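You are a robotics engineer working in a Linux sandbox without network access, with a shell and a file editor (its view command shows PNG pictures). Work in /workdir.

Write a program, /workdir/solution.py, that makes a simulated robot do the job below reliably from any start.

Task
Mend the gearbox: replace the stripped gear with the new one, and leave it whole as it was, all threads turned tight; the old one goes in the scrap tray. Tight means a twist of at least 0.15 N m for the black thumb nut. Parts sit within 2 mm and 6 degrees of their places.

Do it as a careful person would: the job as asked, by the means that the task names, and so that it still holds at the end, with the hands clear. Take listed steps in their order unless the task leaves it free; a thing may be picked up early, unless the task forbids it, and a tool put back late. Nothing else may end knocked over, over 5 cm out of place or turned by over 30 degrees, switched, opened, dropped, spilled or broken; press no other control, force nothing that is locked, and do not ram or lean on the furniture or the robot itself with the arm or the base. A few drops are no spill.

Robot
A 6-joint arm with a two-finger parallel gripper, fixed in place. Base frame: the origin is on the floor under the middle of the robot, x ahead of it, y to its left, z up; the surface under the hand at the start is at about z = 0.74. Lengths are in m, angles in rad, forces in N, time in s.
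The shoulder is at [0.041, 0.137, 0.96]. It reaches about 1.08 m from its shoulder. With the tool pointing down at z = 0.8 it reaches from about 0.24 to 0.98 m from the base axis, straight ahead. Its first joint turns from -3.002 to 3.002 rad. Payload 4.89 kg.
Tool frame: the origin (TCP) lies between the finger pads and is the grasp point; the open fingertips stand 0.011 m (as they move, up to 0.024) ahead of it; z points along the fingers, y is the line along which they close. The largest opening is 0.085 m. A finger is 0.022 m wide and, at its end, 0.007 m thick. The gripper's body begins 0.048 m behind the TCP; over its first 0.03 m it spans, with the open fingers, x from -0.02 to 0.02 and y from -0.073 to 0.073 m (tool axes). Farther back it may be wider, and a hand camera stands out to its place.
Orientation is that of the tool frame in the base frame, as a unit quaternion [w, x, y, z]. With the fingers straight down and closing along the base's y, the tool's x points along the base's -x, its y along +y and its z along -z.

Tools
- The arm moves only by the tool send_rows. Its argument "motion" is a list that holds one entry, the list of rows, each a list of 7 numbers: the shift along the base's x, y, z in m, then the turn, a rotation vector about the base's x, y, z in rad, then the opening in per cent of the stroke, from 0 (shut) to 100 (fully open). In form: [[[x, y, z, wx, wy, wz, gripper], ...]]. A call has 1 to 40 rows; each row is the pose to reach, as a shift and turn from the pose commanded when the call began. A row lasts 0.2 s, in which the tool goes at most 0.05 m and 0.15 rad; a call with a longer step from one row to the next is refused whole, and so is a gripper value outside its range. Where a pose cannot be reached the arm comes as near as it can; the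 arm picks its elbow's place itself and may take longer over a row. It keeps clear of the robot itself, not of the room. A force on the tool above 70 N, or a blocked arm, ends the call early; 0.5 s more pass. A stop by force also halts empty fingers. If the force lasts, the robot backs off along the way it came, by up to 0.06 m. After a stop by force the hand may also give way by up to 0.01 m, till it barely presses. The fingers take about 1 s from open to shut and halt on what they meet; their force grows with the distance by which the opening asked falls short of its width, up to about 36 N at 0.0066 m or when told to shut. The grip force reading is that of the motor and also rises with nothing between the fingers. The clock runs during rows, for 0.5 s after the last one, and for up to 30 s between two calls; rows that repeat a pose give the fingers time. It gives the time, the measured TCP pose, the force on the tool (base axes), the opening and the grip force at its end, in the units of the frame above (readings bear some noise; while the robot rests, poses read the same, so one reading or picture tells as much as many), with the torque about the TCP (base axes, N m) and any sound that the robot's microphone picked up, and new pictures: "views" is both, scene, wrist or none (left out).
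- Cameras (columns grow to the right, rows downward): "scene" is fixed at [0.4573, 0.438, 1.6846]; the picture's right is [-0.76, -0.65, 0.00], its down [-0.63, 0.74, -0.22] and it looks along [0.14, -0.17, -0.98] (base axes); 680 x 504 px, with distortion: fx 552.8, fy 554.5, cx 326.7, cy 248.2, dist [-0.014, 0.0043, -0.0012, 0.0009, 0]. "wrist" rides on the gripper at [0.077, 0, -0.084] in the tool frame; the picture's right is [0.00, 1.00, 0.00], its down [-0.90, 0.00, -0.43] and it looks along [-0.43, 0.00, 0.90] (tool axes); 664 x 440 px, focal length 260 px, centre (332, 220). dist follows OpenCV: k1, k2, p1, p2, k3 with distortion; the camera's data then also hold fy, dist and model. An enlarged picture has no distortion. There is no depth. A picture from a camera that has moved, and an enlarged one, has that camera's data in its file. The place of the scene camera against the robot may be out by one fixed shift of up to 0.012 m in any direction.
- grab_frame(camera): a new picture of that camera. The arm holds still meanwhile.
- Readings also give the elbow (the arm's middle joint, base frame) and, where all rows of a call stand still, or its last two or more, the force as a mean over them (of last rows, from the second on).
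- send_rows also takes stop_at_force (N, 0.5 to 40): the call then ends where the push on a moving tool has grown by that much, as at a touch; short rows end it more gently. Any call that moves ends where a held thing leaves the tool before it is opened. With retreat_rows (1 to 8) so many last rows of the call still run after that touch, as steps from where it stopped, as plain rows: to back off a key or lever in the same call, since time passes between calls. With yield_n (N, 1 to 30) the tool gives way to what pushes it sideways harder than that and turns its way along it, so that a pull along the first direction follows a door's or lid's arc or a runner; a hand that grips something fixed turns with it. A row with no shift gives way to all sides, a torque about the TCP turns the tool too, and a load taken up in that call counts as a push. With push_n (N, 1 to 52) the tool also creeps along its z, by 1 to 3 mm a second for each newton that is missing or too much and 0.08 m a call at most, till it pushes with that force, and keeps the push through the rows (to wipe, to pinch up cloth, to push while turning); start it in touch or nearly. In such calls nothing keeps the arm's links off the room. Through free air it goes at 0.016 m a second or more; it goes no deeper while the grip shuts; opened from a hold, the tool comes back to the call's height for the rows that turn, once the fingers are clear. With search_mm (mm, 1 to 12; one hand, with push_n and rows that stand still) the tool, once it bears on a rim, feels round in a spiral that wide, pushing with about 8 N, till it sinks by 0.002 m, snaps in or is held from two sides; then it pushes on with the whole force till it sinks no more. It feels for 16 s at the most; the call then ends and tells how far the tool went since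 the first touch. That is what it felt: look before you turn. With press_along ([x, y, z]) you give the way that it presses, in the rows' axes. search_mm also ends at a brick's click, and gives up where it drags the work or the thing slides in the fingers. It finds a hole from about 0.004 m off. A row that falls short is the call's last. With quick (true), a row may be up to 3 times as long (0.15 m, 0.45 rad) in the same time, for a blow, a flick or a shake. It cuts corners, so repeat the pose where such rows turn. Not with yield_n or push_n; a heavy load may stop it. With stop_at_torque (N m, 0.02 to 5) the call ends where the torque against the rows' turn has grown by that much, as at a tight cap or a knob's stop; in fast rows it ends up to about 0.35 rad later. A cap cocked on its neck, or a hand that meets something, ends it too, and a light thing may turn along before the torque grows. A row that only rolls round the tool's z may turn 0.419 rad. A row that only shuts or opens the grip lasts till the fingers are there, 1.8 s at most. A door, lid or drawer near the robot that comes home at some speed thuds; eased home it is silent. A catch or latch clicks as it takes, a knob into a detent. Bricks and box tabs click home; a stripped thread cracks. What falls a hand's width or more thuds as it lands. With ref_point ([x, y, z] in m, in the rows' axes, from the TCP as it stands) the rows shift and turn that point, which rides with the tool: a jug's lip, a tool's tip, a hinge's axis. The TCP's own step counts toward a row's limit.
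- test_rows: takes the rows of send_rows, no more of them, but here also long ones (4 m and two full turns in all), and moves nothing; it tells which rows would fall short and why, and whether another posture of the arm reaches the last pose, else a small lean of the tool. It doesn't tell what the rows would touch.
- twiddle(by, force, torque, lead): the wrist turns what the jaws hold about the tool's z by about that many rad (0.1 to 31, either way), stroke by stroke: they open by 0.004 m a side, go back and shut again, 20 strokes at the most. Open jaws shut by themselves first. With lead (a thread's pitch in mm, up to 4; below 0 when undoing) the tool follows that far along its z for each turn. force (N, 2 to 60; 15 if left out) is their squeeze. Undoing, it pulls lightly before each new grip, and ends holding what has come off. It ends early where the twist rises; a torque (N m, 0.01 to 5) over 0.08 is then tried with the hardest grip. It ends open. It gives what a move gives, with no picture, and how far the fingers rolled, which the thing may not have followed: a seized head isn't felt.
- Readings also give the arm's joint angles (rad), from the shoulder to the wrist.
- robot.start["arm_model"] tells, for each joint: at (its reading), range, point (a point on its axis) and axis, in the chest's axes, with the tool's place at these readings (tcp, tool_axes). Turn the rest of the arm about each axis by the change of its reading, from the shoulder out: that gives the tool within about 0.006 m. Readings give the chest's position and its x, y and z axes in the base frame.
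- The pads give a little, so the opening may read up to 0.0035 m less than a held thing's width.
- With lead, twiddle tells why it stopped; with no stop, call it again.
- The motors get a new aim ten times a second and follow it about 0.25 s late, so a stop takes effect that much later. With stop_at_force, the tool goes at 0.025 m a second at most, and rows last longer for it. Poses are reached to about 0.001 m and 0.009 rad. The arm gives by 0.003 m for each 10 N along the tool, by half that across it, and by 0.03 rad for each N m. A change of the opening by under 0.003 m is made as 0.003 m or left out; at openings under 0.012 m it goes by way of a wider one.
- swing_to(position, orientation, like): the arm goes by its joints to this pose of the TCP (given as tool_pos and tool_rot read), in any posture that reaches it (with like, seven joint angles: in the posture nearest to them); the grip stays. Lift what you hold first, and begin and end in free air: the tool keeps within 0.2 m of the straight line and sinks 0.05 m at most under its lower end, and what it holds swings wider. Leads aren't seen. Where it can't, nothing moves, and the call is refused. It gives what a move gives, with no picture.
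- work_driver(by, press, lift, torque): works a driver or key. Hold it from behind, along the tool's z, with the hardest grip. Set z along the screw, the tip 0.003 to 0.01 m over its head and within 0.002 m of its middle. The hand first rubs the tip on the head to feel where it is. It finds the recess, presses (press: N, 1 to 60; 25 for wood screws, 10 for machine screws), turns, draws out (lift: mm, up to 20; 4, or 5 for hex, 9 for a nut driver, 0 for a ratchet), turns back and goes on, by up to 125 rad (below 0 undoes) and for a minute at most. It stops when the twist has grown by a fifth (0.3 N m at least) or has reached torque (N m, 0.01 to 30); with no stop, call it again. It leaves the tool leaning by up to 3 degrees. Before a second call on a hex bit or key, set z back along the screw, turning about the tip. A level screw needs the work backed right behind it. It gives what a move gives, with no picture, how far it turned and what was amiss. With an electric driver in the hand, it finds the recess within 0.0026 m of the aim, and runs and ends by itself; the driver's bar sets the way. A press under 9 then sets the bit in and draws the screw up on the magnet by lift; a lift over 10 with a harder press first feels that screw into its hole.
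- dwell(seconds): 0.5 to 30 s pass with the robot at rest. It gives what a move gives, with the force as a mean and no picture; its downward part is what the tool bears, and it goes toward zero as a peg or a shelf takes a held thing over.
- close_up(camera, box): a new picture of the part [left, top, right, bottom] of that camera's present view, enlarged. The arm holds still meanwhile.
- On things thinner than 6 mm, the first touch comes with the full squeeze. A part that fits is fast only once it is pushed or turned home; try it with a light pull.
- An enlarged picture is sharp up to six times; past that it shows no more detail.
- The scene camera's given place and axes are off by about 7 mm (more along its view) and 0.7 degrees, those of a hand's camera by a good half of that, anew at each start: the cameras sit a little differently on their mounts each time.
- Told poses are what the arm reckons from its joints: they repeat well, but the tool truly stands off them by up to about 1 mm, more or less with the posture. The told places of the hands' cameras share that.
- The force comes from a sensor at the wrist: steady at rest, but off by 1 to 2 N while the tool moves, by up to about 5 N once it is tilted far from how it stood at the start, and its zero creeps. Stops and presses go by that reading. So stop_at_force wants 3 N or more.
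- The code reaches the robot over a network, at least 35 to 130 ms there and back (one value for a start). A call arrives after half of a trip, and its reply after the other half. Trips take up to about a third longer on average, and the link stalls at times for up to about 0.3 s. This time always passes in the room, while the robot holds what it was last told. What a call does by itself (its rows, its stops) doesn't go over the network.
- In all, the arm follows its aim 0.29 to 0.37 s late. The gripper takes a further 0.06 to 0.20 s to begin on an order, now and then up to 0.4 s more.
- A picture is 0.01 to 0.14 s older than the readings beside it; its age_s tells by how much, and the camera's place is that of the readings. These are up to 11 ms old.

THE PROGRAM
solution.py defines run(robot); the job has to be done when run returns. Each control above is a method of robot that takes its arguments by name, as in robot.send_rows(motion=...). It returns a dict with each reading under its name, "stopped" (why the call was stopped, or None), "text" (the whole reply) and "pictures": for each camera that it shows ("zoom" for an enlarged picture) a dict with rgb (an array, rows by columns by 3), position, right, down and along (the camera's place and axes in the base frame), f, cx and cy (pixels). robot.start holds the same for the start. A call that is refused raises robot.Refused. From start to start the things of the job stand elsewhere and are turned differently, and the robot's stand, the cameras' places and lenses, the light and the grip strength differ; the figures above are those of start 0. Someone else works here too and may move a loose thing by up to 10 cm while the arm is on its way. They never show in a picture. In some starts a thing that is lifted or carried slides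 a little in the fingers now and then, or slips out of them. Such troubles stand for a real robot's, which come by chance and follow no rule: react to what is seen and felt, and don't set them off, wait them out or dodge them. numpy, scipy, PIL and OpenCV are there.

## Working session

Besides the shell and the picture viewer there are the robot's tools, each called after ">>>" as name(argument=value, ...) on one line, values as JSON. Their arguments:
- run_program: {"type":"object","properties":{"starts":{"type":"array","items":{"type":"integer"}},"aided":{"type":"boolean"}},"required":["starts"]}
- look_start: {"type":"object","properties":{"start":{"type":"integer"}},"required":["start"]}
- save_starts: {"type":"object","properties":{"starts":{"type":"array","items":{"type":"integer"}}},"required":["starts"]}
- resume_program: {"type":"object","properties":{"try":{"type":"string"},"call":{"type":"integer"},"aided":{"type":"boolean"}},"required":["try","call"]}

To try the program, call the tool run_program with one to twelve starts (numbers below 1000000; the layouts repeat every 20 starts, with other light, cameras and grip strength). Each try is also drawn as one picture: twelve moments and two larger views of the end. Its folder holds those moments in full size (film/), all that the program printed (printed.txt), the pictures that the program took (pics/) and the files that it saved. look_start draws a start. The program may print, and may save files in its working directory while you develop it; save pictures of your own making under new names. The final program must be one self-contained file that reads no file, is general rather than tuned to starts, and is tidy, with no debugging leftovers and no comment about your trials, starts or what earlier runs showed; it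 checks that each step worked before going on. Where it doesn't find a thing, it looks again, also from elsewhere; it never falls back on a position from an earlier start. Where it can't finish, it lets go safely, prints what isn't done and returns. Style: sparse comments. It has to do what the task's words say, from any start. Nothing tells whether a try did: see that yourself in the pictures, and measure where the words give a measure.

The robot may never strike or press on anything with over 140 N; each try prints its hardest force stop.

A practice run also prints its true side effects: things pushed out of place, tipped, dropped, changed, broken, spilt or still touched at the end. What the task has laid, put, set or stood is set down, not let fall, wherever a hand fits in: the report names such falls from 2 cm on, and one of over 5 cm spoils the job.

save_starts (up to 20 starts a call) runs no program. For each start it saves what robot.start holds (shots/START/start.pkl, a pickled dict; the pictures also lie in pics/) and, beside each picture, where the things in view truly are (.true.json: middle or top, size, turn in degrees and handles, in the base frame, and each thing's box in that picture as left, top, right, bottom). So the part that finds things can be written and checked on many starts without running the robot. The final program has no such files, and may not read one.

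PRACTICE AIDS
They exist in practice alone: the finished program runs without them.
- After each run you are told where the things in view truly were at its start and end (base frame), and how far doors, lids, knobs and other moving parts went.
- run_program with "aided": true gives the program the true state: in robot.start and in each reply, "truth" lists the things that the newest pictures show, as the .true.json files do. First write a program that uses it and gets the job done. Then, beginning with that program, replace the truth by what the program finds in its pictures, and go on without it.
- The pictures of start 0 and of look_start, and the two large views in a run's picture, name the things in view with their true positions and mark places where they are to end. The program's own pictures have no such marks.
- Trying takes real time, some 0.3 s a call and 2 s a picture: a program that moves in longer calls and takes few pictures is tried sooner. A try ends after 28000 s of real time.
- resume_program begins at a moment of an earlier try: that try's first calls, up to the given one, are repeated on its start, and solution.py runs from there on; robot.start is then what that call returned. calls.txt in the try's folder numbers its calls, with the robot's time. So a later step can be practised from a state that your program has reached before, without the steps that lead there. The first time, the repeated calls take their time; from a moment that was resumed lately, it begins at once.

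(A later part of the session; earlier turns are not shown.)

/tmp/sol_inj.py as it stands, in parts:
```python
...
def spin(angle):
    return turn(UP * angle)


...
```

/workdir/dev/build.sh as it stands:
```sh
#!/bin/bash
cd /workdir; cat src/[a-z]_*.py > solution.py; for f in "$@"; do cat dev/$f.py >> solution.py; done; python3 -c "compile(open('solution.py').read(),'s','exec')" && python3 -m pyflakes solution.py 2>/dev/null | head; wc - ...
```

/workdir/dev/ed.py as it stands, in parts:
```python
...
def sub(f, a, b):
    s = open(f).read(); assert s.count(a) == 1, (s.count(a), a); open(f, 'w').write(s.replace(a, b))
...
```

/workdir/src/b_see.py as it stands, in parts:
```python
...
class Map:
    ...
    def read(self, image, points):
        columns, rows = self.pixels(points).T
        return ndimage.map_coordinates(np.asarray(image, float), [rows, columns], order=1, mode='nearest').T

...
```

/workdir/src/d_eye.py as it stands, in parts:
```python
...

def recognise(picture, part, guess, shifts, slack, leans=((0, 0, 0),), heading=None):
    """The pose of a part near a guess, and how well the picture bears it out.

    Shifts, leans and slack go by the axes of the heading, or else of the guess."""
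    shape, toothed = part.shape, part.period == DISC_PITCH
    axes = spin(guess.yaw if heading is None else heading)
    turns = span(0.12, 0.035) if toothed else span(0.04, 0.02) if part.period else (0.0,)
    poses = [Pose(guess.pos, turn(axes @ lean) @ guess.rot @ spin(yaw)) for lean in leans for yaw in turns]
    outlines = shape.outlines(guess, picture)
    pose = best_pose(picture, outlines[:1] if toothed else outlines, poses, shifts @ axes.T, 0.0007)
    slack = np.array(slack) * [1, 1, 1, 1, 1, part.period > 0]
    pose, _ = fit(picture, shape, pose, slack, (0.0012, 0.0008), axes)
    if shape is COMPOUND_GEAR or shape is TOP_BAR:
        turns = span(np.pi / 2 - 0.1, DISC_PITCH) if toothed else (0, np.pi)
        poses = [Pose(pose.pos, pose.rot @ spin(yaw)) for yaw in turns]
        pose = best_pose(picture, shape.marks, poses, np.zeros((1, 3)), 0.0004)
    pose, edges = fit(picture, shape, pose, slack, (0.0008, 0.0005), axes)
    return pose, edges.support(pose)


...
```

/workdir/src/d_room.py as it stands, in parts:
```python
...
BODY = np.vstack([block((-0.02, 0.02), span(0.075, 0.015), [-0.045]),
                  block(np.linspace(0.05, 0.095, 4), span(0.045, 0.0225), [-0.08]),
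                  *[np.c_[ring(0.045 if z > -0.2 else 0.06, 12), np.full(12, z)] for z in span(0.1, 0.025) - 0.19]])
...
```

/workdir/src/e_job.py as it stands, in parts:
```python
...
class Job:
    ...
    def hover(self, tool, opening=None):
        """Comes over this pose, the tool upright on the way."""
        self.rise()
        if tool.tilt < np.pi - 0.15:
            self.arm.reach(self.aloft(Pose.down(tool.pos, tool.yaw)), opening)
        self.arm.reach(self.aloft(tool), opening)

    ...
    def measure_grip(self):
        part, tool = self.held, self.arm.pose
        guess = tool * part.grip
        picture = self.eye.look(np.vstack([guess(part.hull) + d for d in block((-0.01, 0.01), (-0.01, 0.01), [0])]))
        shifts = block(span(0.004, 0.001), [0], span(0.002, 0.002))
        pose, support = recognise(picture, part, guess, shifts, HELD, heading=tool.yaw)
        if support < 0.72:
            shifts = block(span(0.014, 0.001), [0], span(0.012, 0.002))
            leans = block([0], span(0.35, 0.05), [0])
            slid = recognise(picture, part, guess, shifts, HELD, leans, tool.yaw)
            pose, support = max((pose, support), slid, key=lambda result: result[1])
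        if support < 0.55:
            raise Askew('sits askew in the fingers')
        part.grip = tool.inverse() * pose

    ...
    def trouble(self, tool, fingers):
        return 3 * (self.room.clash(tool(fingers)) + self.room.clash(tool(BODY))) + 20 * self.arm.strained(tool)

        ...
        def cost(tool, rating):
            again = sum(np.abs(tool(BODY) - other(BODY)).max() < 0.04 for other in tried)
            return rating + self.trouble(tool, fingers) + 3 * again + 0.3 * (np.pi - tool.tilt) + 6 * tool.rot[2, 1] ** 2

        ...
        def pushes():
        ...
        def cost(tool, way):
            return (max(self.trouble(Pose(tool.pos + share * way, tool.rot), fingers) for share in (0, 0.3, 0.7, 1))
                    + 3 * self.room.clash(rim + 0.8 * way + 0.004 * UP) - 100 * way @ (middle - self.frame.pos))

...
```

```bash
cd /workdir && sed -n '331,$p' src/e_job.py
```

```text
        while cost.min() < 0.6:
            spot = chart.points[np.unravel_index(np.argmin(cost), cost.shape)]
            yield Pose.flat(level(spot, self.board.pos[2]), self.frame.yaw)
            cost[chart.distances(spot) < 0.06] = 9

    def park(self, part):
        if part.fallen:
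            return self.lay_down(part)
        if part is self.bar:
            yaw = self.rests.yaw + np.pi * round(wrap((self.arm.pose * part.grip).yaw - self.rests.yaw) / np.pi)
            spots = [Pose.flat(self.rests.pos, yaw)] * 2
        else:
            spots = islice(self.free_spots(part), 4)
        if not any(self.set_down(spot) for spot in spots):
            raise Failed(f'there is no room to set the {part.name} down')

    def look_round(self):
        """Charts the board, and finds the rests for the top bar and the scrap tray on it."""
        yaws = span(np.pi / 2, 0.03)
        self.tray = None
        for picture in self.overviews():
            self.chart = self.lay_out(picture, 0.004)
            if not self.rests:
                self.rests = next(iter(self.lay_out(picture, REST_TOP).matches('off mat', RESTS, yaws)), None)
            if not self.tray:
                trays = self.lay_out(picture, 0.8 * TRAY_RIM).matches('orange', [TRAY], yaws[::2], 0.6)
                self.tray = trays[0].at(self.board.pos[2] + TRAY_FLOOR) if trays else None
            if self.rests and self.tray:
                return
        raise Failed('the scrap tray is not in sight' if self.rests else 'the rests for the top bar are not in sight')

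    def move(self, part, take, put):
        """Takes a part and puts it somewhere, taking it up again if it slips."""
        for _ in range(ATTEMPTS):
            try:
                take(part)
                put(part)
                return
            except Askew as trouble:
                print(f'The {part.name} {trouble}.')
                self.park(part)
            except Slipped as trouble:
                print(f'The {part.name} {trouble}.')
                self.held = None
                under = self.arm.pose * part.grip
                part.pose = Pose.flat(level(under.pos, self.board.pos[2]), under.yaw)
            part.fallen, part.mounted, take = True, False, self.pick
            if part is self.old and self.in_tray():
                return
        raise Failed(f'the {part.name} keeps slipping')

    # ------------------------------------------------------------ after a fall

    def views_round(self, part, guess):
        tall = gap(guess.pos, self.frame.pos) < 0.11 and abs(self.frame.inverse()(guess.pos)[1]) < 0.035
        reach = (part.radius + 0.032) * np.array([-1, 1])
        window = level(guess.pos, self.board.pos[2]) + block(reach, reach, (0, 0.09 if tall else 0.015))
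        self.rise()
        for quarters in (0, -1, 2, 1):
            tool = self.arm.eased(self.aloft(Pose.down(guess.pos, self.board.yaw + quarters * np.pi / 2)).raised(0.02))
            with suppress(Failed):
                self.arm.reach(Pose(tool.pos - self.board.rot[:, 1] * self.overhang(tool), tool.rot), STROKE, rest=2)
            yield self.look(window)

    def study(self, part):
        """Finds a part whichever way it lies, and what stands around it."""
        home = self.frame * part.place
        roll, convincing = (0, 1.05) if part is self.bar else (0.25, 1.3)
        visited, best = [], (0.8, None, None)
        for guess in chain([part.pose or home], self.sightings(part, 0.25, roll), [home]):
            while all(gap(guess.pos, place) > 0.02 for place in visited):
                visited.append(guess.pos)
                pictures = list(self.views_round(part, guess))
                pose, likeness = Search(pictures, part).near(guess, self.board.pos[2])
                if likeness > 0.6 and self.plausible(pose.pos, part):
                    guess = pose
                    best = max(best, (likeness, pose, pictures), key=lambda result: result[0])
            if best[0] > convincing:
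                break
        _, part.pose, pictures = best
        if not part.pose:
            raise Failed(f'the {part.name} is not in sight')
        charts = [self.lay_out(picture, 0.004) for picture in (*pictures, next(self.overviews()))]
        self.room = Room(charts, self, part)

    def stands(self, part):
        """Whether a part stands upright where it can be gripped as usual."""
        if part.pose.tilt > 1 or np.ptp(part.pose(part.shape.slices(1)[0])[:, 2]) > 0.0045:
            return False
        levels = [z for z in (0, part.place.pos[2]) if abs(part.pose.pos[2] - self.board.pos[2] - z) < 0.0025]
        part.pose = Pose.flat(level(part.pose.pos, self.board.pos[2] + levels[0]) if levels else part.pose.pos,
                              part.pose.yaw)
        tool = self.grasp(part, part.pose)
        return (gap(part.pose.pos, self.frame(part.place.pos)) < 0.003
                or self.room.clash(tool(np.vstack([BODY, finger_points(part.width)]))) < 0.3)

    def rim_grasps(self, part):
        """Ways to grip a part across its rim, each with a rating of what it is good for."""
        floor, hull = part.lowest(part.pose) + 0.001, part.pose(part.hull)
        fingers, tip = finger_points(part.girth), tip_reach(part.girth)
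        yaws = TOOTH_GAPS if part.shape is COMPOUND_GEAR else part.grips
        offsets, roll = [0], 0.0
        if part is self.bar:
            offsets, roll = span(0.096, 0.032), wrap(heading(part.pose.rot[2, ::-1]), np.pi)
        middle = part.pose * Pose(part.shape.middle, turn([-roll, 0, 0]))
        for yaw, pitch, offset, shift in product(yaws, span(np.pi, PITCH_STEP), offsets, span(0.005, 0.005)):
            contact = (middle * Pose.down([offset, 0, 0], yaw)).pitched(pitch)
            hangs_low = part is self.bar and abs(np.sin(pitch)) > 0.2
            beside = (contact.pos - self.frame.pos) @ self.board.rot[:, 0] > 0.19
            if contact.tilt < np.pi - STEEPEST_GRASP or hangs_low and not beside:
                continue
            tool = contact * Pose.flat([shift, 0, 0.006 + 0.01 * abs(roll) - tip])
            tool = tool.raised(max(floor - tool(fingers)[:, 2].min(), 0))
            x, _, z = tool.inverse()(contact.pos)
            hold = min(0.011 - abs(x), tip - z, 0.004)
            if hold > 0.001 and tool.inverse()(hull)[:, 2].min() > -0.035:
                outcome = min(unrest(np.clip(abs(pitch) + way * EASY_PITCH, 0, np.pi)) for way in (-1, 1))
                yield tool, outcome + 3 * abs(offset) + 10 * abs(shift) - 100 * hold

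    def trouble(self, tool, fingers):
        return 3 * (self.room.clash(tool(fingers)) + self.room.clash(tool(BODY))) + 20 * self.arm.strained(tool)

    def rim_grasp(self, part, tried):
        """The best grasp unlike those tried, if there is any."""
        def cost(tool, rating):
            again = sum(np.abs(tool(BODY) - other(BODY)).max() < 0.04 for other in tried)
            return rating + self.trouble(tool, fingers) + 3 * again + 0.3 * (np.pi - tool.tilt) + 6 * tool.rot[2, 1] ** 2

        fingers = finger_points(part.girth)
        return min(self.rim_grasps(part), key=lambda grasp: cost(*grasp), default=[None])[0]

    def shove(self, part):
        """Pushes a part that is hemmed in towards more room, with shut fingers."""
        def pushes():
            yaws = (0, np.pi) if part is self.bar else span(np.pi, np.pi / 8)
            heights = part.lowest(part.pose) + 0.002, self.board.pos[2] + FRAME.top + 0.002
            for yaw, aside, height in product(yaws, span(0.008, 0.002), heights):
                lane = Pose.flat(level(middle, height), part.pose.yaw + yaw)
                _, y, z = lane.inverse()(rim).T
                if (z[np.abs(y - aside) < 0.008] > 0.002).any():
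                    for side in (-np.pi / 2, np.pi / 2):
                        start = Pose.down([-part.radius - 0.016, aside, tip_reach(0)], side)
                        yield lane * start, SHOVE * lane.rot[:, 0]

        def cost(tool, way):
            return (max(self.trouble(Pose(tool.pos + share * way, tool.rot), fingers) for share in (0, 0.3, 0.7, 1))
                    + 3 * self.room.clash(rim + 0.8 * way + 0.004 * UP) - 100 * way @ (middle - self.frame.pos))

        middle, rim, fingers = part.pose(part.shape.middle), part.pose(part.shape.rim.points), finger_points(0)
        tool, way = min(pushes(), key=lambda push: cost(*push))
        self.hover(tool, 0.0)
        if not self.arm.go(tool, step=0.005, stop_at_force=5):
            self.arm.go(Pose(tool.pos + way, tool.rot), step=0.003, stop_at_force=5)
            pushed = (self.arm.pose.pos - tool.pos) @ way / SHOVE
            part.pose = Pose(part.pose.pos + way * max(pushed - 0.009, 0) / SHOVE, part.pose.rot)
            self.arm.go(Pose(self.arm.aim.pos - 0.1 * way, tool.rot))

    def lay_down(self, part):
        """Sets a part down in a clear place, turned as far towards upright as the hand allows."""
        def touching(pitch):
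            tool = Pose.down([0, 0, 0], 0).pitched(pitch)
            lowest = min(part.lowest(tool * part.grip), tool(fingers)[:, 2].min())
            return Pose(-level((tool * part.grip)(part.shape.middle), lowest), tool.rot)

        def cost(place):
            return (self.trouble(place * tool, fingers) + 3 * self.room.clash(place(bed))
                    + min(self.trouble(place * steep, fingers) / 3, 1.5) + abs(place.rot[:, 0] @ self.board.rot[:, 1])
                    + 2 * gap(place.pos, self.board([0.2, 0.035, 0])) + (gap(place.pos, part.pose.pos) < 0.04))

        fingers = finger_points(part.girth)
        tool = min((t for t in map(touching, span(1.48, PITCH_STEP)) if t(BODY)[:, 2].min() > 0.002),
                   key=lambda t: unrest((t * part.grip).tilt) + 0.1 * (np.pi - t.tilt))
        bed = block(span(part.radius + 0.025, 0.004), span(part.girth / 2 + 0.025, 0.004), [0.004])
        steep = Pose.down([-part.radius, 0, 0.025], 0).pitched(STEEPEST_GRASP)
        places = (self.board * Pose.flat(spot, yaw) for spot in block(span(0.32, 0.02), span(0.12, 0.02), [0])
                  for yaw in np.r_[span(0.5, 0.25), np.pi + span(0.5, 0.25)])
        tool = min(places, key=cost) * tool
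        self.hover(tool)
        self.lower(tool, 0.012)
        self.release()
        part.pose = Pose.flat(part.pose(part.shape.middle), part.pose.yaw)

    def recover(self, part, elsewhere):
        """Brings a part that may lie any way to stand upright."""
        tried, shoved = [], False
        for _ in range(12):
            self.study(part)
            if not elsewhere and self.stands(part):
                part.fallen = part.mounted = False
                return
            tool = self.rim_grasp(part, tried)
            hemmed_in = not tool or len(tried) > 1 or self.trouble(tool, finger_points(part.girth)) > 2
            shoved = hemmed_in and not shoved and part.pose.pos[2] < self.board.pos[2] + 0.03
            if shoved:
                self.shove(part)
            elif tool:
                tried.append(tool)
                width = np.ptp(part.pose(part.shape.rim.points) @ tool.rot[:, 1])
                if self.seize(part, tool, width, part.girth + 0.014):
                    self.lay_down(part)
                    tried, elsewhere = [], False
        raise Failed(f'the {part.name} could not be set upright')

    # ------------------------------------------------------------ taking apart

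    def take_off(self, part):
        self.look_round()
        self.move(part, self.unscrew if part.shape is NUT else self.pick, self.park)

    def put_in_tray(self, part):
        """Goes round the front of the gearbox, where the part can be carried low."""
        here, there = self.frame.inverse()([self.arm.aim.pos, self.tray.pos])[:, 0]
        low = TRAY_RIM + 0.02 + part.lift
        for x, z in ((here, TRAVEL), (here, low), (there, low)):
            self.arm.reach(Pose(self.frame([x, -0.085, z]), self.arm.aim.rot))
        if not self.set_down(self.tray, low):
            self.park(part)

    def in_tray(self):
        """Whether the stripped gear lies in the tray, whichever way up."""
        old = self.old
        picture = None if old.fallen else self.locate(old)
        if not picture:
            old.fallen = True
            self.study(old)
        middle = old.pose(old.shape.middle)
        chart = Map(picture, middle, 0.05) if picture else self.room.chart
        return (middle[2] < self.board.pos[2] + TRAY_RIM
                and chart.read(chart.masks['orange'], middle[:2] + ring(0.033)).mean() > 0.6)

    def scrap(self):
        for _ in range(3):
            self.look_round()
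            self.move(self.old, self.pick, self.put_in_tray)
            if self.in_tray():
                return
        raise Failed('the stripped gear does not stay in the tray')

    # ------------------------------------------------------------ putting together

    def meshing_phase(self, part):
        """The turn at which a gear's teeth fall between those of the pinion that drives it."""
        stage = self.gears.index(part)
        if stage == 0:
            return self.old.phase
        return -wrap(self.gears[stage - 1].phase, PINION_PITCH) * DISC_PITCH / PINION_PITCH

    def seat(self, part):
        """Puts the held part over its shaft or studs and lets go once it is home."""
        home = THREAD_LENGTH if part.shape is NUT else 0.0
        tip = part.tip - part.place.pos[2] - home
        reverse = part is self.bar and part.grip.rot[0, 0] < 0
        for third in (0, 0, 1, -1, 0, 1, -1):
            self.survey(np.pi * reverse)
            phase = 0.0 if part is self.bar else (self.arm.pose * part.grip).yaw - self.frame.yaw
            if part in self.gears:
                phase += wrap(self.meshing_phase(part) + third * DISC_PITCH / 3 - phase, DISC_PITCH)
            tool = (self.frame * part.place).raised(home).turned(phase) * part.grip.inverse()
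            self.hover(tool)
            height = self.lower(tool, tip + 0.004)
            if abs(height - tip) < 0.003:
                self.arm.stay(3, push_n=6, search_mm=3)
            elif 0.0015 < height < tip:
                self.arm.stay(5, push_n=8)
            if abs(self.arm.pose.pos[2] - tool.pos[2]) < 0.0022:
                self.release()
                part.mounted = True
                return
        raise Failed(f'the {part.name} does not go home')

    def install(self, part):
        for _ in range(3):
            self.move(part, self.pick, self.seat)
            if self.seated(part):
                return
            part.fallen, part.mounted = True, False
        raise Failed(f'the {part.name} does not sit right')

    # ------------------------------------------------------------ the nuts

    def regrip(self, part, point, way):
        """Grips a nut with the wrist wound back for a whole stroke; way is 1 to undo and -1 to do up."""
        arm = self.arm
        if arm.opening < part.opening:
            arm.fingers(part.opening)
        tool = arm.wound(point, way * WRIST_RANGE)
        if arm.aim.pos[2] > point[2] + 0.01:
            arm.reach(self.aloft(tool), wrist=way * WRIST_RANGE)
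            arm.go(tool, step=0.005, stop_at_force=8)
        else:
            arm.go(tool, wrist=way * WRIST_RANGE)
        idle = arm.twist
        arm.fingers(0)
        if abs(arm.width - part.width) > 0.003:
            raise Failed(f'the {part.name} could not be gripped')
        return idle

    def stroke(self, way, **options):
        """Turns the gripped nut along its thread and gives the turns made, and whether it came to a stop."""
        start = self.arm.wrist
        angle = start + way * WRIST_RANGE
        rows = [(UP * share * angle * THREAD_PITCH / (2 * np.pi), UP * share * angle, 0.0)
                for share in np.linspace(0, 1, 15)[1:]]
        stopped = self.arm.send(rows, quick=True, **options)
        return abs(self.arm.wrist - start) / (2 * np.pi), stopped

    def comes_off(self):
        start = self.arm.aim
        before = self.arm.pose.pos[2]
        self.arm.send([(UP * height, np.zeros(3), 0.0) for height in (0.001, 0.002, 0.003, 0.003, 0.003)])
        if self.arm.pose.pos[2] - before > 0.002:
            return True
        self.arm.go(start)
        return False

    def unscrew(self, part):
        if not (self.locate(part) and part.mounted):
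            raise Failed(f'the {part.name} is not on its stud')
        turns = 0.0
        for _ in range(14):
            foot = self.frame(part.place.pos) + UP * min(turns * THREAD_PITCH, THREAD_LENGTH)
            self.regrip(part, foot + UP * part.lift, 1)
            turns += self.stroke(1)[0]
            if turns * THREAD_PITCH > THREAD_LENGTH and self.comes_off():
                part.pose = Pose.flat(self.arm.pose.pos - UP * part.lift, self.arm.pose.yaw)
                return self.lift(part)
        raise Failed(f'the {part.name} does not come off')

    def tighten(self, idle):
        """Turns on in small steps and gives the greatest twist felt."""
        twist = 0.0
        for _ in range(24):
            self.arm.send([(np.zeros(3), -0.045 * UP, 0.0)] * 2)
            twist = max(twist, self.arm.twist - idle)
            if twist > TIGHT:
                break
        return twist

    def screw_down(self, part):
        turns, stopped = 0.0, False
        for _ in range(16):
            foot = self.frame(part.place.pos) + UP * max(THREAD_LENGTH - turns * THREAD_PITCH - 0.0005, 0)
            idle = self.regrip(part, foot + UP * part.lift, -1)
            if stopped and (twist := self.tighten(idle)) > 0.85 * TIGHT:
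                self.arm.fingers(part.opening)
                print(f'The {part.name} is tight at {twist:.2f} N m after {turns:.1f} turns.')
                return
            made, stopped = self.stroke(-1, stop_at_torque=0.08)
            turns += made
        raise Failed(f'the {part.name} does not come tight')

    def screw_on(self, part):
        self.move(part, self.pick, self.seat)
        self.survey()
        self.screw_down(part)
        if not self.seated(part):
            raise Failed(f'the {part.name} is not down on the bar')

    def check(self):
        if not self.in_tray():
            self.scrap()
        for part in (self.bar, *self.nuts):
            if not self.seated(part):
                raise Failed(f'the {part.name} is out of place')

    def withdraw(self):
        """Sets down what is still in the hand and takes the hand away."""
        with suppress(Failed, self.robot.Refused):
            if self.held:
                self.rise()
                self.park(self.held)
        with suppress(Failed, self.robot.Refused):
            if self.held:
                self.arm.go(self.arm.aim.at(self.board.pos[2]), step=0.002, stop_at_force=4)
                self.release()
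            self.arm.fingers(max(self.arm.opening, self.nuts[0].opening))
            if self.board:
                next(self.overviews())


def run(robot):
    job = Job(robot)
    steps = job.steps()
    try:
        while steps:
            steps[0][1]()
            steps.pop(0)
        print('The gearbox is mended.')
    except Exception as trouble:
        print(f'Stopped: {trouble}. Not done: {"; ".join(name for name, _ in steps)}.')
    job.withdraw()
```

```bash
cd /workdir && cat dev/hook.py && cat dev/inj.sh && cat dev/rl.sh && dev/build.sh hook
```

```text
import pickle, traceback
_log = open('log.txt', 'w', buffering=1)
_rec = []
_state = {'n': 0, 't': 0, 'truth': None, 'job': None}
def L(*a): print(f"[{_state['n']} {_state['t']:.0f}s]", *a, file=_log)
def six(p): return np.r_[p.pos * 1e3, Rotation.from_matrix(p.rot).as_rotvec() * 1e3].round(1).tolist()
class Proxy:
    def __init__(s, r): s.r = r; s.start = r.start; s.Refused = r.Refused
    def __getattr__(s, name):
        def call(**kw):
            o = getattr(s.r, name)(**kw)
            _state['n'] += 1; _state['t'] = o.get('t', _state['t'])
            _rec.append((name, kw, {k: ({c: {a: b for a, b in p.items() if a != 'rgb'} for c, p in v.items()} if k == 'pictures' else v) for k, v in o.items()}))
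            if o.get('truth'): _state['truth'] = o['truth']
            if name == 'send_rows':
                m = kw['motion'][0]
                extra = [l for l in o['text'].split('\n') if not l.startswith(('t:', 'tool_', 'contact', 'mean f', 'wrist_t', 'grip_', 'joint', 'elbow', 'chest', 'stopped'))]
                L('  rows', len(m), np.round(np.array(m[-1][:3]) * 1e3, 1).tolist(), round(m[-1][5], 2), round(m[-1][6]), {k: v for k, v in kw.items() if k != 'motion'}, '->', o['tool_pos'], o['contact_force'], o['wrist_torque'][2], o['grip_width'], o['joint angles'][-1], (o['stopped'] or '')[:110], extra or '')
            else: L('  ' + name, kw)
            return o
        return call
def _truth(part, pose):
    key = {'top bar': 'top bar', 'red gear': 'red drum'}.get(part.name, 'nut' if 'nut' in part.name else part.name)
    c = pose([0, 0, {'top bar': 0.0025}.get(part.name, 0.007 if 'nut' in part.name else 0.008)])
    ts = [t for t in _state['truth'] or [] if key in t['name'] and 'centre' in t]
    if not ts: return ''
    t = min(ts, key=lambda t: np.linalg.norm(c - t['centre']))
    return f"TRUTH {t['centre']} yaw {t['yaw']} tilt {t.get('tilt')} err {((c - t['centre']) * 1e3).round(1).tolist()}"
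_recognise = recognise
def recognise(picture, part, guess, shifts, slack, *a, **k):
    pose, sup = _recognise(picture, part, guess, shifts, slack, *a, **k)
    L('RECOG', part.name, 'held' if slack is HELD else 'lying', round(sup, 2), 'moved', six(guess.inverse() * pose), 'tilt', round(pose.tilt * 1e3), 'yaw', round(np.degrees(pose.yaw), 1), _truth(part, pose))
    return pose, sup
def _wrap(cls, name, after=None):
    f = getattr(cls, name)
    def g(self, *a, **k):
        if not after: L('>>', name, *[x.name for x in a if isinstance(x, Part)])
        r = f(self, *a, **k)
        if after: L(name.upper(), after(self, r, *a))
        return r
    setattr(cls, name, g)
for _n in 'shove lay_down find_gearbox find_frame take_off pick lift park seat scrap install unscrew screw_down check withdraw in_tray'.split(): _wrap(Job, _n)
_wrap(Job, 'survey', lambda s, r, *a: (s.frame.pos[:2] * 1e3).round(2).tolist() + [round(s.frame.yaw * 1e3, 1)])
_wrap(Job, 'lower', lambda s, r, *a: f'height {r * 1e3:.1f} off {((s.arm.pose.pos - a[0].pos)[:2] * 1e3).round(1)} yaw {wrap(s.arm.pose.yaw - a[0].yaw) * 1e3:.0f}')
_wrap(Job, 'seated', lambda s, r, *a: (a[0].name, bool(r), six((s.frame * a[0].place).inverse() * a[0].pose)))
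_wrap(Job, 'measure_grip', lambda s, r, *a: six(Pose.down([0, 0, 0], 0) * s.held.grip))
_wrap(Job, 'tighten', lambda s, r, *a: r)
_wrap(Eye, 'calibrate', lambda s, r, *a: (six(s.correction), six(r[0]), [round(e.support(r[0]), 2) for e in r[1]]))
def _desc(job, t): return f"yaw {np.degrees(wrap(t.yaw - job.frame.yaw)):.0f} pitch {np.degrees(np.arcsin(t.rot[2,0])):.0f} roll {np.degrees(np.arcsin(t.rot[2,1])):.0f} at {(job.frame.inverse()(t.pos)*1e3).round().astype(int).tolist()}"
_wrap(Search, 'near', lambda s, r, *a: f"{s.part.name} {r[1]:.2f} tilt {np.degrees(r[0].tilt):.0f} guess off {gap(a[0].pos, r[0].pos) * 1e3:.0f} " + _truth(s.part, r[0]))
_wrap(Job, 'study', lambda s, r, *a: f"{a[0].name} at {(s.frame.inverse()(a[0].pose.pos)*1e3).round().astype(int).tolist()} tilt {np.degrees(a[0].pose.tilt):.0f}")
_wrap(Job, 'stands', lambda s, r, *a: bool(r))
_wrap(Job, 'seize', lambda s, r, *a: f"{a[0].name} {'RIM' if a[0].fallen else ''} {r} {_desc(s, a[1])} width {s.arm.width}")
_wrap(Job, 'release', lambda s, r, *a: _desc(s, s.arm.pose))
_run = run
def run(robot):
    try: _run(Proxy(robot))
    except Exception: traceback.print_exc(file=_log); print(traceback.format_exc()[-500:])
    finally: pickle.dump(_rec, open('rec.pkl', 'wb'))
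_steps0 = Job.steps
def _traced(f):
    def g():
        try: f()
        except Exception: traceback.print_exc(file=_log); raise
    return g
Job.steps = lambda self: [(n, _traced(f)) for n, f in _steps0(self)]
_wrap(Job, 'look_round', lambda s, r, *a: ((s.tray.pos * 1e3).round().tolist(), round(np.degrees(s.tray.yaw))))
#!/bin/bash
cd /workdir; dev/build.sh hook inject; sed -i "s/__P__/$1/" solution.py
#!/bin/bash
for f in "$@"; do echo "== $f"; grep -E "INJECT|shove|RELEASE.*pitch -?[0-9][0-9]|NEAR|STUDY|STANDS|SEIZE.*(RIM|False)|Error|Trace|File|SEATED.*False" -A0 /workdir/runs/$f/log.txt | grep -v '^--' | sed -E 's/TRUTH \[[^]]*\] yaw [-0-9.]*/T/; s/nut at the (drum|motor) end/nut/' | cut -c1-150; done
1651 solution.py
```

```bash
cd /workdir && awk 'length>120{print FILENAME": "FNR": "length}' src/*.py; cat dev/ed.py; cat dev/inject.py
```

```text
src/e_job.py: 457: 121
A, B, C, D, R, E = (f'/workdir/src/{n}.py' for n in 'a_arm b_see c_parts d_eye d_room e_job'.split())
def sub(f, a, b):
    s = open(f).read(); assert s.count(a) == 1, (s.count(a), a); open(f, 'w').write(s.replace(a, b))
def between(f, a, b):
    s = open(f).read(); i = s.index(a); return s[i:s.index(b, i)]
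def swap(f, a, b, new): sub(f, between(f, a, b), new)

_rng = np.random.default_rng()
INJECT = __P__
_lift = Job.lift
_done = set()
def _l(self, part):
    _state['inject'] = None
    was = part.mounted
    _lift(self, part)
    key = part.name, was
    if not part.fallen and key not in _done and _rng.random() < INJECT.get(part.name.split()[0], 0):
        _state['inject'] = part, was
    if not part.fallen: _done.add(key)
Job.lift = _l
_send = Arm.send
def _s(self, rows, **options):
    inj = _state.get('inject')
    shift, rot, w = rows[-1]
    if inj and self.load and not options and np.hypot(*shift[:2]) > 0.04:
        _state['inject'] = None
        part, was = inj
        n = max(len(rows), int(_rng.integers(4, 10)))
        share = _rng.uniform(0.05, 0.7) if was else _rng.uniform(0.4, 1)
        k = max(0, int(round(share * n)) - 1)
        L('INJECT', part.name, 'taking off' if was else 'fitting', round(share, 2))
        rows = [(shift * min(1, (i + 1) / n), rot * min(1, (i + 1) / n), part.width + 0.012 if k <= i < k + 4 else 0) for i in range(max(n, k + 4) + 8)][:40]
    return _send(self, rows, **options)
Arm.send = _s
_steps = Job.steps
if INJECT.get('short'):
    def _st(self):
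        s = _steps(self)
        def again():
            _done.clear(); self.move(self.bar, self.pick, self.seat); self.seated(self.bar); self.take_off(self.bar)
        return s[:4] + [('again', again)] * 2
    Job.steps = _st
```

```bash
cd /workdir && python3 - <<'EOF'
exec(open('/workdir/dev/ed.py').read())
sub(E, """            again = sum(np.abs(tool(BODY) - other(BODY)).max() < 0.04 for other in tried)
            return rating + self.trouble(tool, fingers) + 3 * again + 0.3 * (np.pi - tool.tilt) + 6 * tool.rot[2, 1] ** 2
""", """            again = sum(np.abs(tool(BODY) - other(BODY)).max() < 0.04 for other in tried)
            slant = 0.3 * (np.pi - tool.tilt) + 6 * tool.rot[2, 1] ** 2
            return rating + self.trouble(tool, fingers) + 3 * again + slant
""")
sub(E, """        tool, way = min(pushes(), key=lambda push: cost(*push))
        self.hover(tool, 0.0)
""", """        tool, way = min(pushes(), key=lambda push: cost(*push), default=(None, None))
        if not tool:
            return
        self.hover(tool, 0.0)
""")
sub(D, "leans=((0, 0, 0),), heading=None):", "leans=((0, 0, 0),), facing=None):")
sub(D, "go by the axes of the heading, or else of the guess.", "go by the heading given as facing, or else by that of the guess.")
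sub(D, "spin(guess.yaw if heading is None else heading)", "spin(guess.yaw if facing is None else facing)")
sub(E, "HELD, heading=tool.yaw)", "HELD, facing=tool.yaw)")
EOF
dev/build.sh hook
```

```text
1654 solution.py
```

>>> run_program(starts=[45,26,8,13], aided=true)

```text
start 45: the program ran to its end; ended at 749 s after 411 calls; force stops 0; side effects: none; picture: runs/025_start45/film.png
truly, at the start (base frame, m): new gear middle [0.657, 0.083, 0.757], turned -90.0 degrees; blue gear middle [0.617, 0.34, 0.806], turned -90.0 degrees; red drum gear middle [0.617, 0.304, 0.813], turned -90.0 degrees; top bar middle [0.617, 0.35, 0.824], turned -90.0 degrees; black thumb nut middle [0.617, 0.44, 0.834], turned -90.0 degrees; black thumb nut middle [0.617, 0.26, 0.834], turned -90.0 degrees; stripped gear middle [0.618, 0.377, 0.799], turned -90.0 degrees; scrap top [0.598, 0.526, 0.753], turned -7.0 degrees; scrap tray middle [0.598, 0.526, 0.759], turned -7.0 degrees; motor pinion middle [0.617, 0.413, 0.794], turned to -0.0 degrees (shut 0.0, open 360.0)
truly, at the end (base frame, m): new gear middle [0.617, 0.377, 0.799], turned -90.0 degrees; blue gear middle [0.618, 0.34, 0.806], turned -90.0 degrees; red drum gear middle [0.618, 0.304, 0.813], turned -76.0 degrees; top bar middle [0.617, 0.35, 0.824], turned -90.0 degrees; black thumb nut middle [0.617, 0.44, 0.834], turned -147.0 degrees; black thumb nut middle [0.617, 0.26, 0.834], turned -114.0 degrees; stripped gear middle [0.598, 0.527, 0.761], turned -30.0 degrees; scrap top [0.598, 0.526, 0.753], turned -7.0 degrees; gearbox frame middle [0.617, 0.35, 0.793], turned -90.0 degrees; gearbox project board middle [0.632, 0.35, 0.75], turned -90.0 degrees; gearbox leaflet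 middle [0.9, 0.35, 0.873], turned -90.0 degrees; scrap tray middle [0.598, 0.526, 0.759], turned -7.0 degrees
truly, parts that move: motor pinion turns from 0 (shut) to 360 (open) degrees: -0 at the start, -0 to -0 on the way, -0 at the end
The nut at the drum end is tight at 0.29 N m after 6.0 turns.
The nut at the motor end is tight at 0.34 N m after 6.1 turns.
The gearbox is mended.

start 26: the program ran to its end; ended at 717 s after 396 calls; force stops 0; side effects: none; picture: runs/025_start26/film.png
truly, at the start (base frame, m): new gear middle [0.667, 0.165, 0.757], turned -139.0 degrees; blue gear middle [0.617, 0.44, 0.806], turned -90.0 degrees; red drum gear middle [0.617, 0.403, 0.813], turned -90.0 degrees; top bar middle [0.617, 0.45, 0.824], turned -90.0 degrees; black thumb nut middle [0.617, 0.54, 0.834], turned -90.0 degrees; black thumb nut middle [0.617, 0.36, 0.834], turned -90.0 degrees; stripped gear middle [0.618, 0.476, 0.799], turned -90.0 degrees; scrap top [0.642, 0.695, 0.753], turned -90.0 degrees
truly, at the end (base frame, m): new gear middle [0.617, 0.477, 0.799], turned -131.0 degrees; blue gear middle [0.617, 0.441, 0.806], turned -88.0 degrees; red drum gear middle [0.617, 0.404, 0.813], turned -77.0 degrees; top bar middle [0.617, 0.45, 0.824], turned -90.0 degrees; black thumb nut middle [0.617, 0.541, 0.834], turned -137.0 degrees; black thumb nut middle [0.617, 0.361, 0.834], turned -123.0 degrees; stripped gear middle [0.643, 0.695, 0.761], turned -88.0 degrees; scrap top [0.642, 0.695, 0.753], turned -90.0 degrees; motor pinion middle [0.617, 0.514, 0.794], turned to -0.0 degrees (shut 0.0, open 360.0); gearbox frame middle [0.617, 0.451, 0.793], turned -90.0 degrees; gearbox project board middle [0.632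, 0.45, 0.75], turned -90.0 degrees; gearbox leaflet middle [0.9, 0.45, 0.873], turned -90.0 degrees; scrap tray middle [0.642, 0.695, 0.759], turned -90.0 degrees
truly, parts that move: motor pinion turns from 0 (shut) to 360 (open) degrees: -0 at the start, -0 to -0 on the way, -0 at the end
The nut at the drum end is tight at 0.32 N m after 6.0 turns.
The nut at the motor end is tight at 0.29 N m after 6.0 turns.
The gearbox is mended.

start 8: the program ran to its end; ended at 744 s after 407 calls; force stops 0; side effects: none; picture: runs/025_start8/film.png
truly, at the start (base frame, m): new gear middle [0.713, 0.282, 0.757], turned 95.0 degrees; blue gear middle [0.717, 0.44, 0.806], turned -90.0 degrees; red drum gear middle [0.717, 0.403, 0.813], turned -90.0 degrees; top bar middle [0.717, 0.45, 0.824], turned -90.0 degrees; black thumb nut middle [0.717, 0.54, 0.834], turned -90.0 degrees; black thumb nut middle [0.717, 0.36, 0.834], turned -90.0 degrees; stripped gear middle [0.718, 0.476, 0.799], turned -90.0 degrees; scrap top [0.742, 0.695, 0.753], turned -90.0 degrees; teal club t-shirt middle [0.719, -0.081, 0.772], its own corners (two of the hem, then the upper outer ends) [[0.715, -0.002, 0.741], [0.723, -0.074, 0.741], [0.621, -0.13, 0.741], [0.796, -0.026, 0.741]], the middle of its top edge [0.697, -0.165, 0.745], 20% lying open
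truly, at the end (base frame, m): new gear middle [0.718, 0.476, 0.799], turned 90.0 degrees; blue gear middle [0.717, 0.44, 0.806], turned -90.0 degrees; red drum gear middle [0.717, 0.403, 0.813], turned -90.0 degrees; top bar middle [0.718, 0.449, 0.824], turned -90.0 degrees; black thumb nut middle [0.718, 0.54, 0.834], turned -136.0 degrees; black thumb nut middle [0.717, 0.36, 0.834], turned -121.0 degrees; stripped gear middle [0.744, 0.693, 0.761], turned -93.0 degrees; scrap top [0.742, 0.695, 0.753], turned -90.0 degrees; gearbox frame middle [0.717, 0.45, 0.793], turned -90.0 degrees; gearbox project board middle [0.732, 0.45, 0.75], turned -90.0 degrees; gearbox leaflet middle [1.0, 0.45, 0.873], turned -90.0 degrees; scrap tray middle [0.742, 0.695, 0.759], turned -90.0 degrees
truly, parts that move: motor pinion turns from 0 (shut) to 360 (open) degrees: -0 at the start, -0 to -0 on the way, 0 at the end
The nut at the drum end is tight at 0.31 N m after 6.0 turns.
The nut at the motor end is tight at 0.36 N m after 6.0 turns.
The gearbox is mended.

start 13: the program ran to its end; ended at 746 s after 399 calls; force stops 0; side effects: none; picture: runs/025_start13/film.png
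truly, at the start (base frame, m): new gear middle [0.641, 0.148, 0.757], turned -97.0 degrees; blue gear middle [0.617, 0.39, 0.806], turned -90.0 degrees; red drum gear middle [0.617, 0.353, 0.813], turned -90.0 degrees; top bar middle [0.617, 0.4, 0.824], turned -90.0 degrees; black thumb nut middle [0.617, 0.49, 0.834], turned -90.0 degrees; black thumb nut middle [0.617, 0.31, 0.834], turned -90.0 degrees; stripped gear middle [0.618, 0.426, 0.799], turned -90.0 degrees; scrap top [0.642, 0.645, 0.753], turned -90.0 degrees; gearbox frame middle [0.617, 0.4, 0.793], turned -90.0 degrees; gearbox project board middle [0.632, 0.4, 0.75], turned -90.0 degrees; motor pinion middle [0.617, 0.463, 0.794], turned to -0.0 degrees (shut 0.0, open 360.0); teal club t-shirt middle [0.619, -0.131, 0.772], its own corners (two of the hem, then the upper outer ends) [[0.615, -0.052, 0.741], [0.623, -0.124, 0.741], [0.521, -0.18, 0.741], [0.696, -0.076, 0.741]], the middle of its top edge [0.597, -0.215, 0.745], 20% lying open; green lead middle [0.889, 0.095, 0.743]; gearbox leaflet middle [0.904, 0.4, 0.873], turned -91.0 degrees
truly, at the end (base frame, m): new gear middle [0.617, 0.427, 0.799], turned -90.0 degrees; blue gear middle [0.617, 0.39, 0.806], turned -90.0 degrees; red drum gear middle [0.617, 0.353, 0.813], turned -90.0 degrees; top bar middle [0.617, 0.4, 0.824], turned -90.0 degrees; black thumb nut middle [0.617, 0.49, 0.834], turned -133.0 degrees; black thumb nut middle [0.616, 0.31, 0.834], turned -119.0 degrees; stripped gear middle [0.644, 0.644, 0.761], turned -89.0 degrees; scrap top [0.642, 0.645, 0.753], turned -90.0 degrees; motor pinion middle [0.617, 0.463, 0.794], turned to -0.0 degrees (shut 0.0, open 360.0); gearbox frame middle [0.617, 0.4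, 0.793], turned -90.0 degrees; gearbox project board middle [0.632, 0.4, 0.75], turned -90.0 degrees; gearbox leaflet middle [0.904, 0.4, 0.873], turned -91.0 degrees; scrap tray middle [0.642, 0.645, 0.759], turned -90.0 degrees
truly, parts that move: motor pinion turns from 0 (shut) to 360 (open) degrees: -0 at the start, -0 to -0 on the way, -0 at the end
The nut at the drum end is tight at 0.29 N m after 6.0 turns.
The nut at the motor end is tight at 0.31 N m after 6.0 turns.
The gearbox is mended.
```

View /workdir/runs/025_start45/film.png

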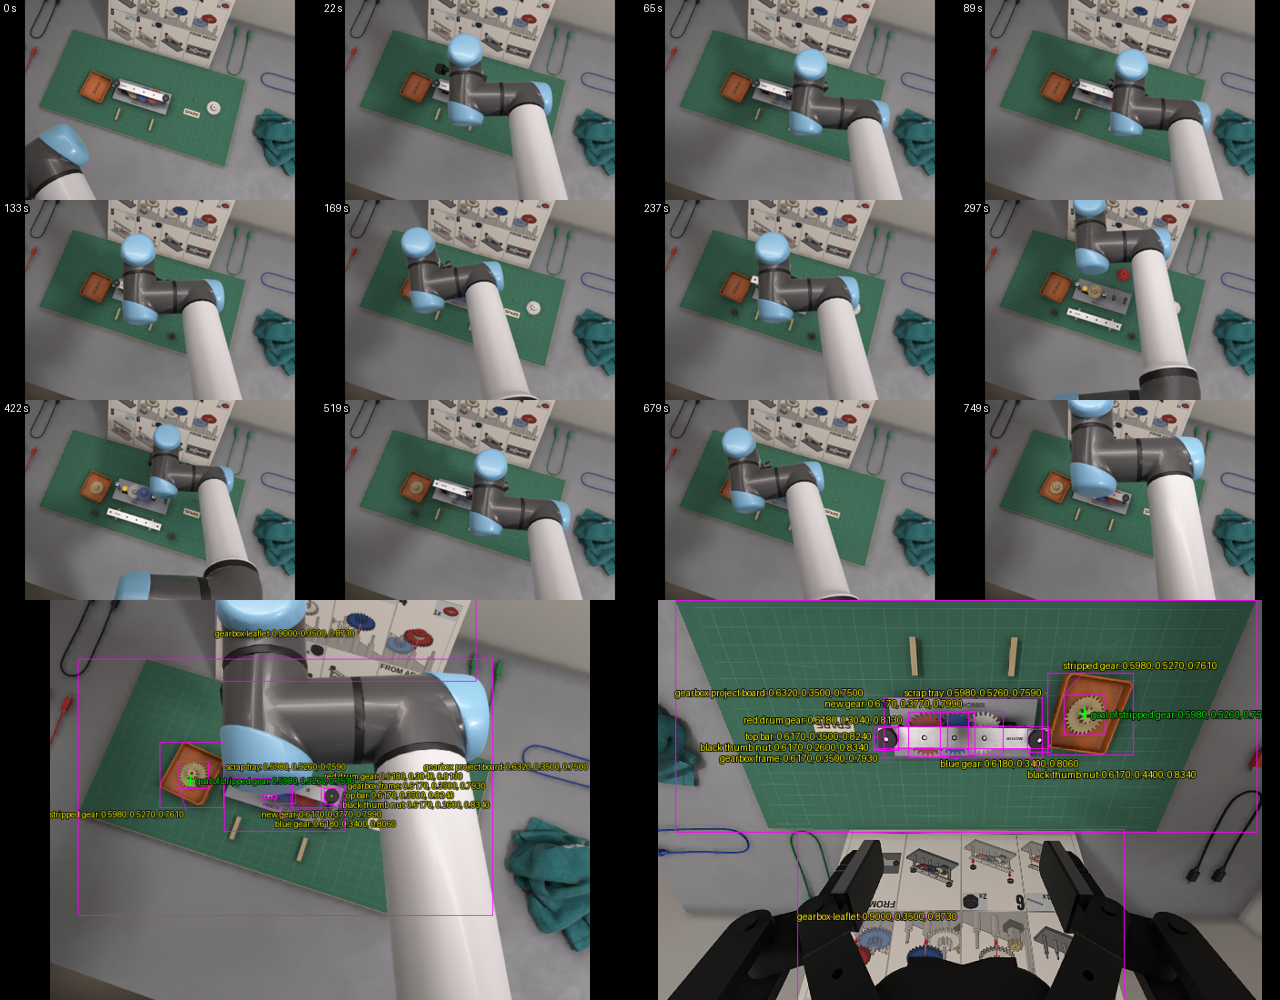

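```bash
cd /workdir; for s in 45 26 8 13; do echo == $s; grep -E "LOOK_ROUND|LOWER|SEATED|TIGHTEN" runs/025_start$s/log.txt | cut -c1-150; done
```

```text
== 45
[22 34s] LOOK_ROUND ([597.0, 526.0, 753.0], -7)
[61 124s] LOWER height -0.1 off [0.  0.1] yaw 1
[65 130s] LOOK_ROUND ([597.0, 526.0, 753.0], -7)
[104 219s] LOWER height -0.2 off [-0.1  0. ] yaw 0
[108 225s] LOOK_ROUND ([597.0, 526.0, 753.0], -7)
[121 246s] LOWER height 1.0 off [-0.  -0.2] yaw -0
[125 252s] LOOK_ROUND ([597.0, 526.0, 753.0], -7)
[138 276s] LOWER height -0.1 off [-0.1  0. ] yaw -0
[142 281s] LOOK_ROUND ([597.0, 526.0, 753.0], -7)
[155 304s] LOWER height 0.5 off [ 0.4 -0.5] yaw -0
[159 309s] LOOK_ROUND ([597.0, 526.0, 753.0], -7)
[175 336s] LOWER height 0.7 off [ 0.1 -0.2] yaw 0
[193 369s] LOWER height 34.0 off [ 0.  -0.2] yaw -2
[200 384s] SEATED ('new gear', True, [0.5, -0.2, 0.0, 0.0, 0.0, -1.0])
[212 408s] LOWER height 0.2 off [ 0.1 -0.5] yaw -0
[218 413s] SEATED ('blue gear', True, [0.1, 0.1, 0.0, 0.0, 0.0, -0.6])
[230 438s] LOWER height -0.2 off [-0.3  0.2] yaw -4
[236 444s] SEATED ('red gear', True, [0.2, -0.0, 0.0, 0.0, 0.0, -2.5])
[248 467s] LOWER height 0.1 off [-0.1  0.1] yaw -2
[254 472s] SEATED ('top bar', True, [0.4, -0.1, 0.0, 0.0, 0.0, -4.4])
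[266 495s] LOWER height -0.4 off [0.1 0.2] yaw 0
[315 590s] TIGHTEN 0.29
[321 596s] SEATED ('nut at the drum end', True, [0.3, 0.0, 0.0, 0.0, 0.0, 0.0])
[333 618s] LOWER height 2.9 off [0.2 0.2] yaw -1
[388 726s] TIGHTEN 0.33999999999999997
[394 732s] SEATED ('nut at the motor end', True, [0.3, -0.4, 0.0, 0.0, 0.0, 0.0])
[400 739s] SEATED ('top bar', True, [0.2, -0.1, 0.0, 0.0, 0.0, -3.3])
[404 742s] SEATED ('nut at the drum end', True, [0.3, -0.4, 0.0, 0.0, 0.0, 0.0])
[408 746s] SEATED ('nut at the motor end', True, [0.3, -0.3, 0.0, 0.0, 0.0, 0.0])
== 26
[22 35s] LOOK_ROUND ([641.0, 695.0, 753.0], -89)
[61 125s] LOWER height 0.1 off [0.3 0.2] yaw 0
[65 131s] LOOK_ROUND ([641.0, 695.0, 753.0], 89)
[104 219s] LOWER height 0.0 off [ 0.2 -0.3] yaw 1
[108 225s] LOOK_ROUND ([641.0, 695.0, 753.0], -89)
[121 246s] LOWER height 1.0 off [0.2 0.3] yaw -0
[125 252s] LOOK_ROUND ([641.0, 695.0, 753.0], 89)
[138 276s] LOWER height 0.4 off [ 0.  -0.2] yaw -0
[142 281s] LOOK_ROUND ([641.0, 697.0, 753.0], 89)
[155 305s] LOWER height 0.6 off [0.2 0.9] yaw -1
[159 311s] LOOK_ROUND ([641.0, 695.0, 753.0], 89)
[175 335s] LOWER height 0.8 off [0.3 0.3] yaw 0
[193 368s] LOWER height 0.5 off [ 0.2 -0.5] yaw 4
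[199 374s] SEATED ('new gear', True, [-0.4, 0.2, 0.0, 0.0, 0.0, -719.7])
[211 398s] LOWER height 0.5 off [-0.3  0.1] yaw 5
[217 403s] SEATED ('blue gear', True, [-0.4, -0.2, 0.0, 0.0, 0.0, 38.6])
[229 428s] LOWER height 0.2 off [0. 0.] yaw -2
[235 433s] SEATED ('red gear', True, [-0.2, 0.0, 0.0, 0.0, 0.0, -13.7])
[247 456s] LOWER height 0.2 off [ 0.  -0.2] yaw 1
[253 462s] SEATED ('top bar', True, [0.6, 0.3, 0.0, 0.0, 0.0, 0.4])
[265 483s] LOWER height 3.3 off [0.3 0.3] yaw -1
[312 577s] TIGHTEN 0.32
[318 583s] SEATED ('nut at the drum end', True, [0.2, -0.6, 0.0, 0.0, 0.0, 0.0])
[330 607s] LOWER height -0.0 off [ 0.1 -0.1] yaw -3
[373 695s] TIGHTEN 0.29
[379 701s] SEATED ('nut at the motor end', True, [-0.1, -0.1, 0.0, 0.0, 0.0, 0.0])
[385 708s] SEATED ('top bar', True, [0.6, 0.3, 0.0, 0.0, 0.0, -0.1])
[389 711s] SEATED ('nut at the drum end', True, [0.2, -0.4, 0.0, 0.0, 0.0, 0.0])
[393 714s] SEATED ('nut at the motor end', True, [0.1, 0.3, 0.0, 0.0, 0.0, 0.0])
== 8
[22 35s] LOOK_ROUND ([742.0, 694.0, 753.0], 89)
[61 126s] LOWER height -0.5 off [0.3 0.4] yaw 3
[65 132s] LOOK_ROUND ([742.0, 694.0, 753.0], 89)
[104 221s] LOWER height -0.4 off [0.  0.3] yaw -0
[108 227s] LOOK_ROUND ([742.0, 694.0, 753.0], 89)
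[121 250s] LOWER height 0.7 off [ 0.3 -0.1] yaw -1
[125 255s] LOOK_ROUND ([742.0, 694.0, 753.0], 89)
[138 280s] LOWER height -0.2 off [-0.1 -0.4] yaw 0
[142 286s] LOOK_ROUND ([742.0, 694.0, 753.0], 89)
[155 310s] LOWER height 0.2 off [-0.   0.1] yaw -2
[159 317s] LOOK_ROUND ([742.0, 694.0, 753.0], 89)
[175 342s] LOWER height -0.2 off [-0.3 -0.3] yaw 1
[198 379s] LOWER height 0.1 off [-0.2 -0.2] yaw 2
[204 385s] SEATED ('new gear', True, [0.0, -0.1, 0.0, 0.0, 0.0, 1.4])
[216 410s] LOWER height -0.1 off [-0.3 -0. ] yaw -1
[222 416s] SEATED ('blue gear', True, [-0.1, -0.3, 0.0, 0.0, 0.0, 0.5])
[234 441s] LOWER height -0.3 off [0.2 0.1] yaw -2
[240 447s] SEATED ('red gear', True, [0.2, 0.2, 0.0, 0.0, 0.0, -3.8])
[252 470s] LOWER height 0.2 off [ 0.3 -0. ] yaw 4
[258 476s] SEATED ('top bar', True, [0.3, 0.3, 0.0, 0.0, 0.0, 3.1])
[270 498s] LOWER height -0.7 off [-0.1  0.3] yaw -0
[313 589s] TIGHTEN 0.31
[319 595s] SEATED ('nut at the drum end', True, [0.0, 0.1, 0.0, 0.0, 0.0, 0.0])
[331 617s] LOWER height -1.0 off [0.5 0.5] yaw -0
[382 718s] TIGHTEN 0.36
[388 726s] SEATED ('nut at the motor end', True, [0.2, -0.2, 0.0, 0.0, 0.0, 0.0])
[396 733s] SEATED ('top bar', True, [0.1, 0.5, 0.0, 0.0, 0.0, 4.8])
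[400 737s] SEATED ('nut at the drum end', True, [0.1, -0.2, 0.0, 0.0, 0.0, 0.0])
[404 740s] SEATED ('nut at the motor end', True, [0.0, -0.1, 0.0, 0.0, 0.0, 0.0])
== 13
[22 34s] LOOK_ROUND ([642.0, 644.0, 753.0], 89)
[61 126s] LOWER height -0.1 off [-0.3 -0.1] yaw 0
[65 132s] LOOK_ROUND ([642.0, 644.0, 753.0], 89)
[104 223s] LOWER height -0.2 off [-0.1 -0.3] yaw 0
[108 229s] LOOK_ROUND ([642.0, 644.0, 753.0], -89)
[121 251s] LOWER height 1.1 off [0.1 0.2] yaw 0
[125 257s] LOOK_ROUND ([642.0, 644.0, 753.0], -89)
[138 282s] LOWER height 0.2 off [ 0.1 -0.1] yaw 1
[142 288s] LOOK_ROUND ([642.0, 644.0, 753.0], -89)
[155 311s] LOWER height 0.4 off [0. 0.] yaw 0
[159 317s] LOOK_ROUND ([642.0, 644.0, 753.0], -89)
[175 342s] LOWER height 0.6 off [0.  0.3] yaw 3
[193 377s] LOWER height 0.5 off [ 0.2 -0.4] yaw 3
[199 383s] SEATED ('new gear', True, [-0.2, 0.2, 0.0, 0.0, 0.0, 1.3])
[211 407s] LOWER height 0.4 off [-0.2  0.2] yaw 1
[217 413s] SEATED ('blue gear', True, [-0.4, -0.2, 0.0, 0.0, 0.0, -1.0])
[229 436s] LOWER height 19.2 off [-0.1 -0. ] yaw 2
[236 450s] SEATED ('red gear', True, [0.3, -0.1, 0.0, 0.0, 0.0, 4.2])
[248 473s] LOWER height 0.4 off [0.4 0.4] yaw -2
[254 479s] SEATED ('top bar', True, [0.0, 0.2, 0.0, 0.0, 0.0, -3.1])
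[266 501s] LOWER height -0.1 off [-0.3  0.2] yaw -0
[318 603s] TIGHTEN 0.29000000000000004
[324 610s] SEATED ('nut at the drum end', True, [-0.0, -0.1, 0.0, 0.0, 0.0, 0.0])
[336 633s] LOWER height -0.1 off [-0.1  0.3] yaw 0
[376 722s] TIGHTEN 0.31
[382 729s] SEATED ('nut at the motor end', True, [0.3, -0.2, 0.0, 0.0, 0.0, 0.0])
[388 736s] SEATED ('top bar', True, [0.4, 0.2, 0.0, 0.0, 0.0, -3.7])
[392 739s] SEATED ('nut at the drum end', True, [-0.3, 0.3, 0.0, 0.0, 0.0, 0.0])
[396 743s] SEATED ('nut at the motor end', True, [0.1, -0.4, 0.0, 0.0, 0.0, 0.0])
```

```bash
cd /workdir && dev/inj.sh "dict(nut=0.45, red=0.3, blue=0.3, stripped=0.6, new=0.3, top=0.4)"
```

```text
1690 solution.py
```

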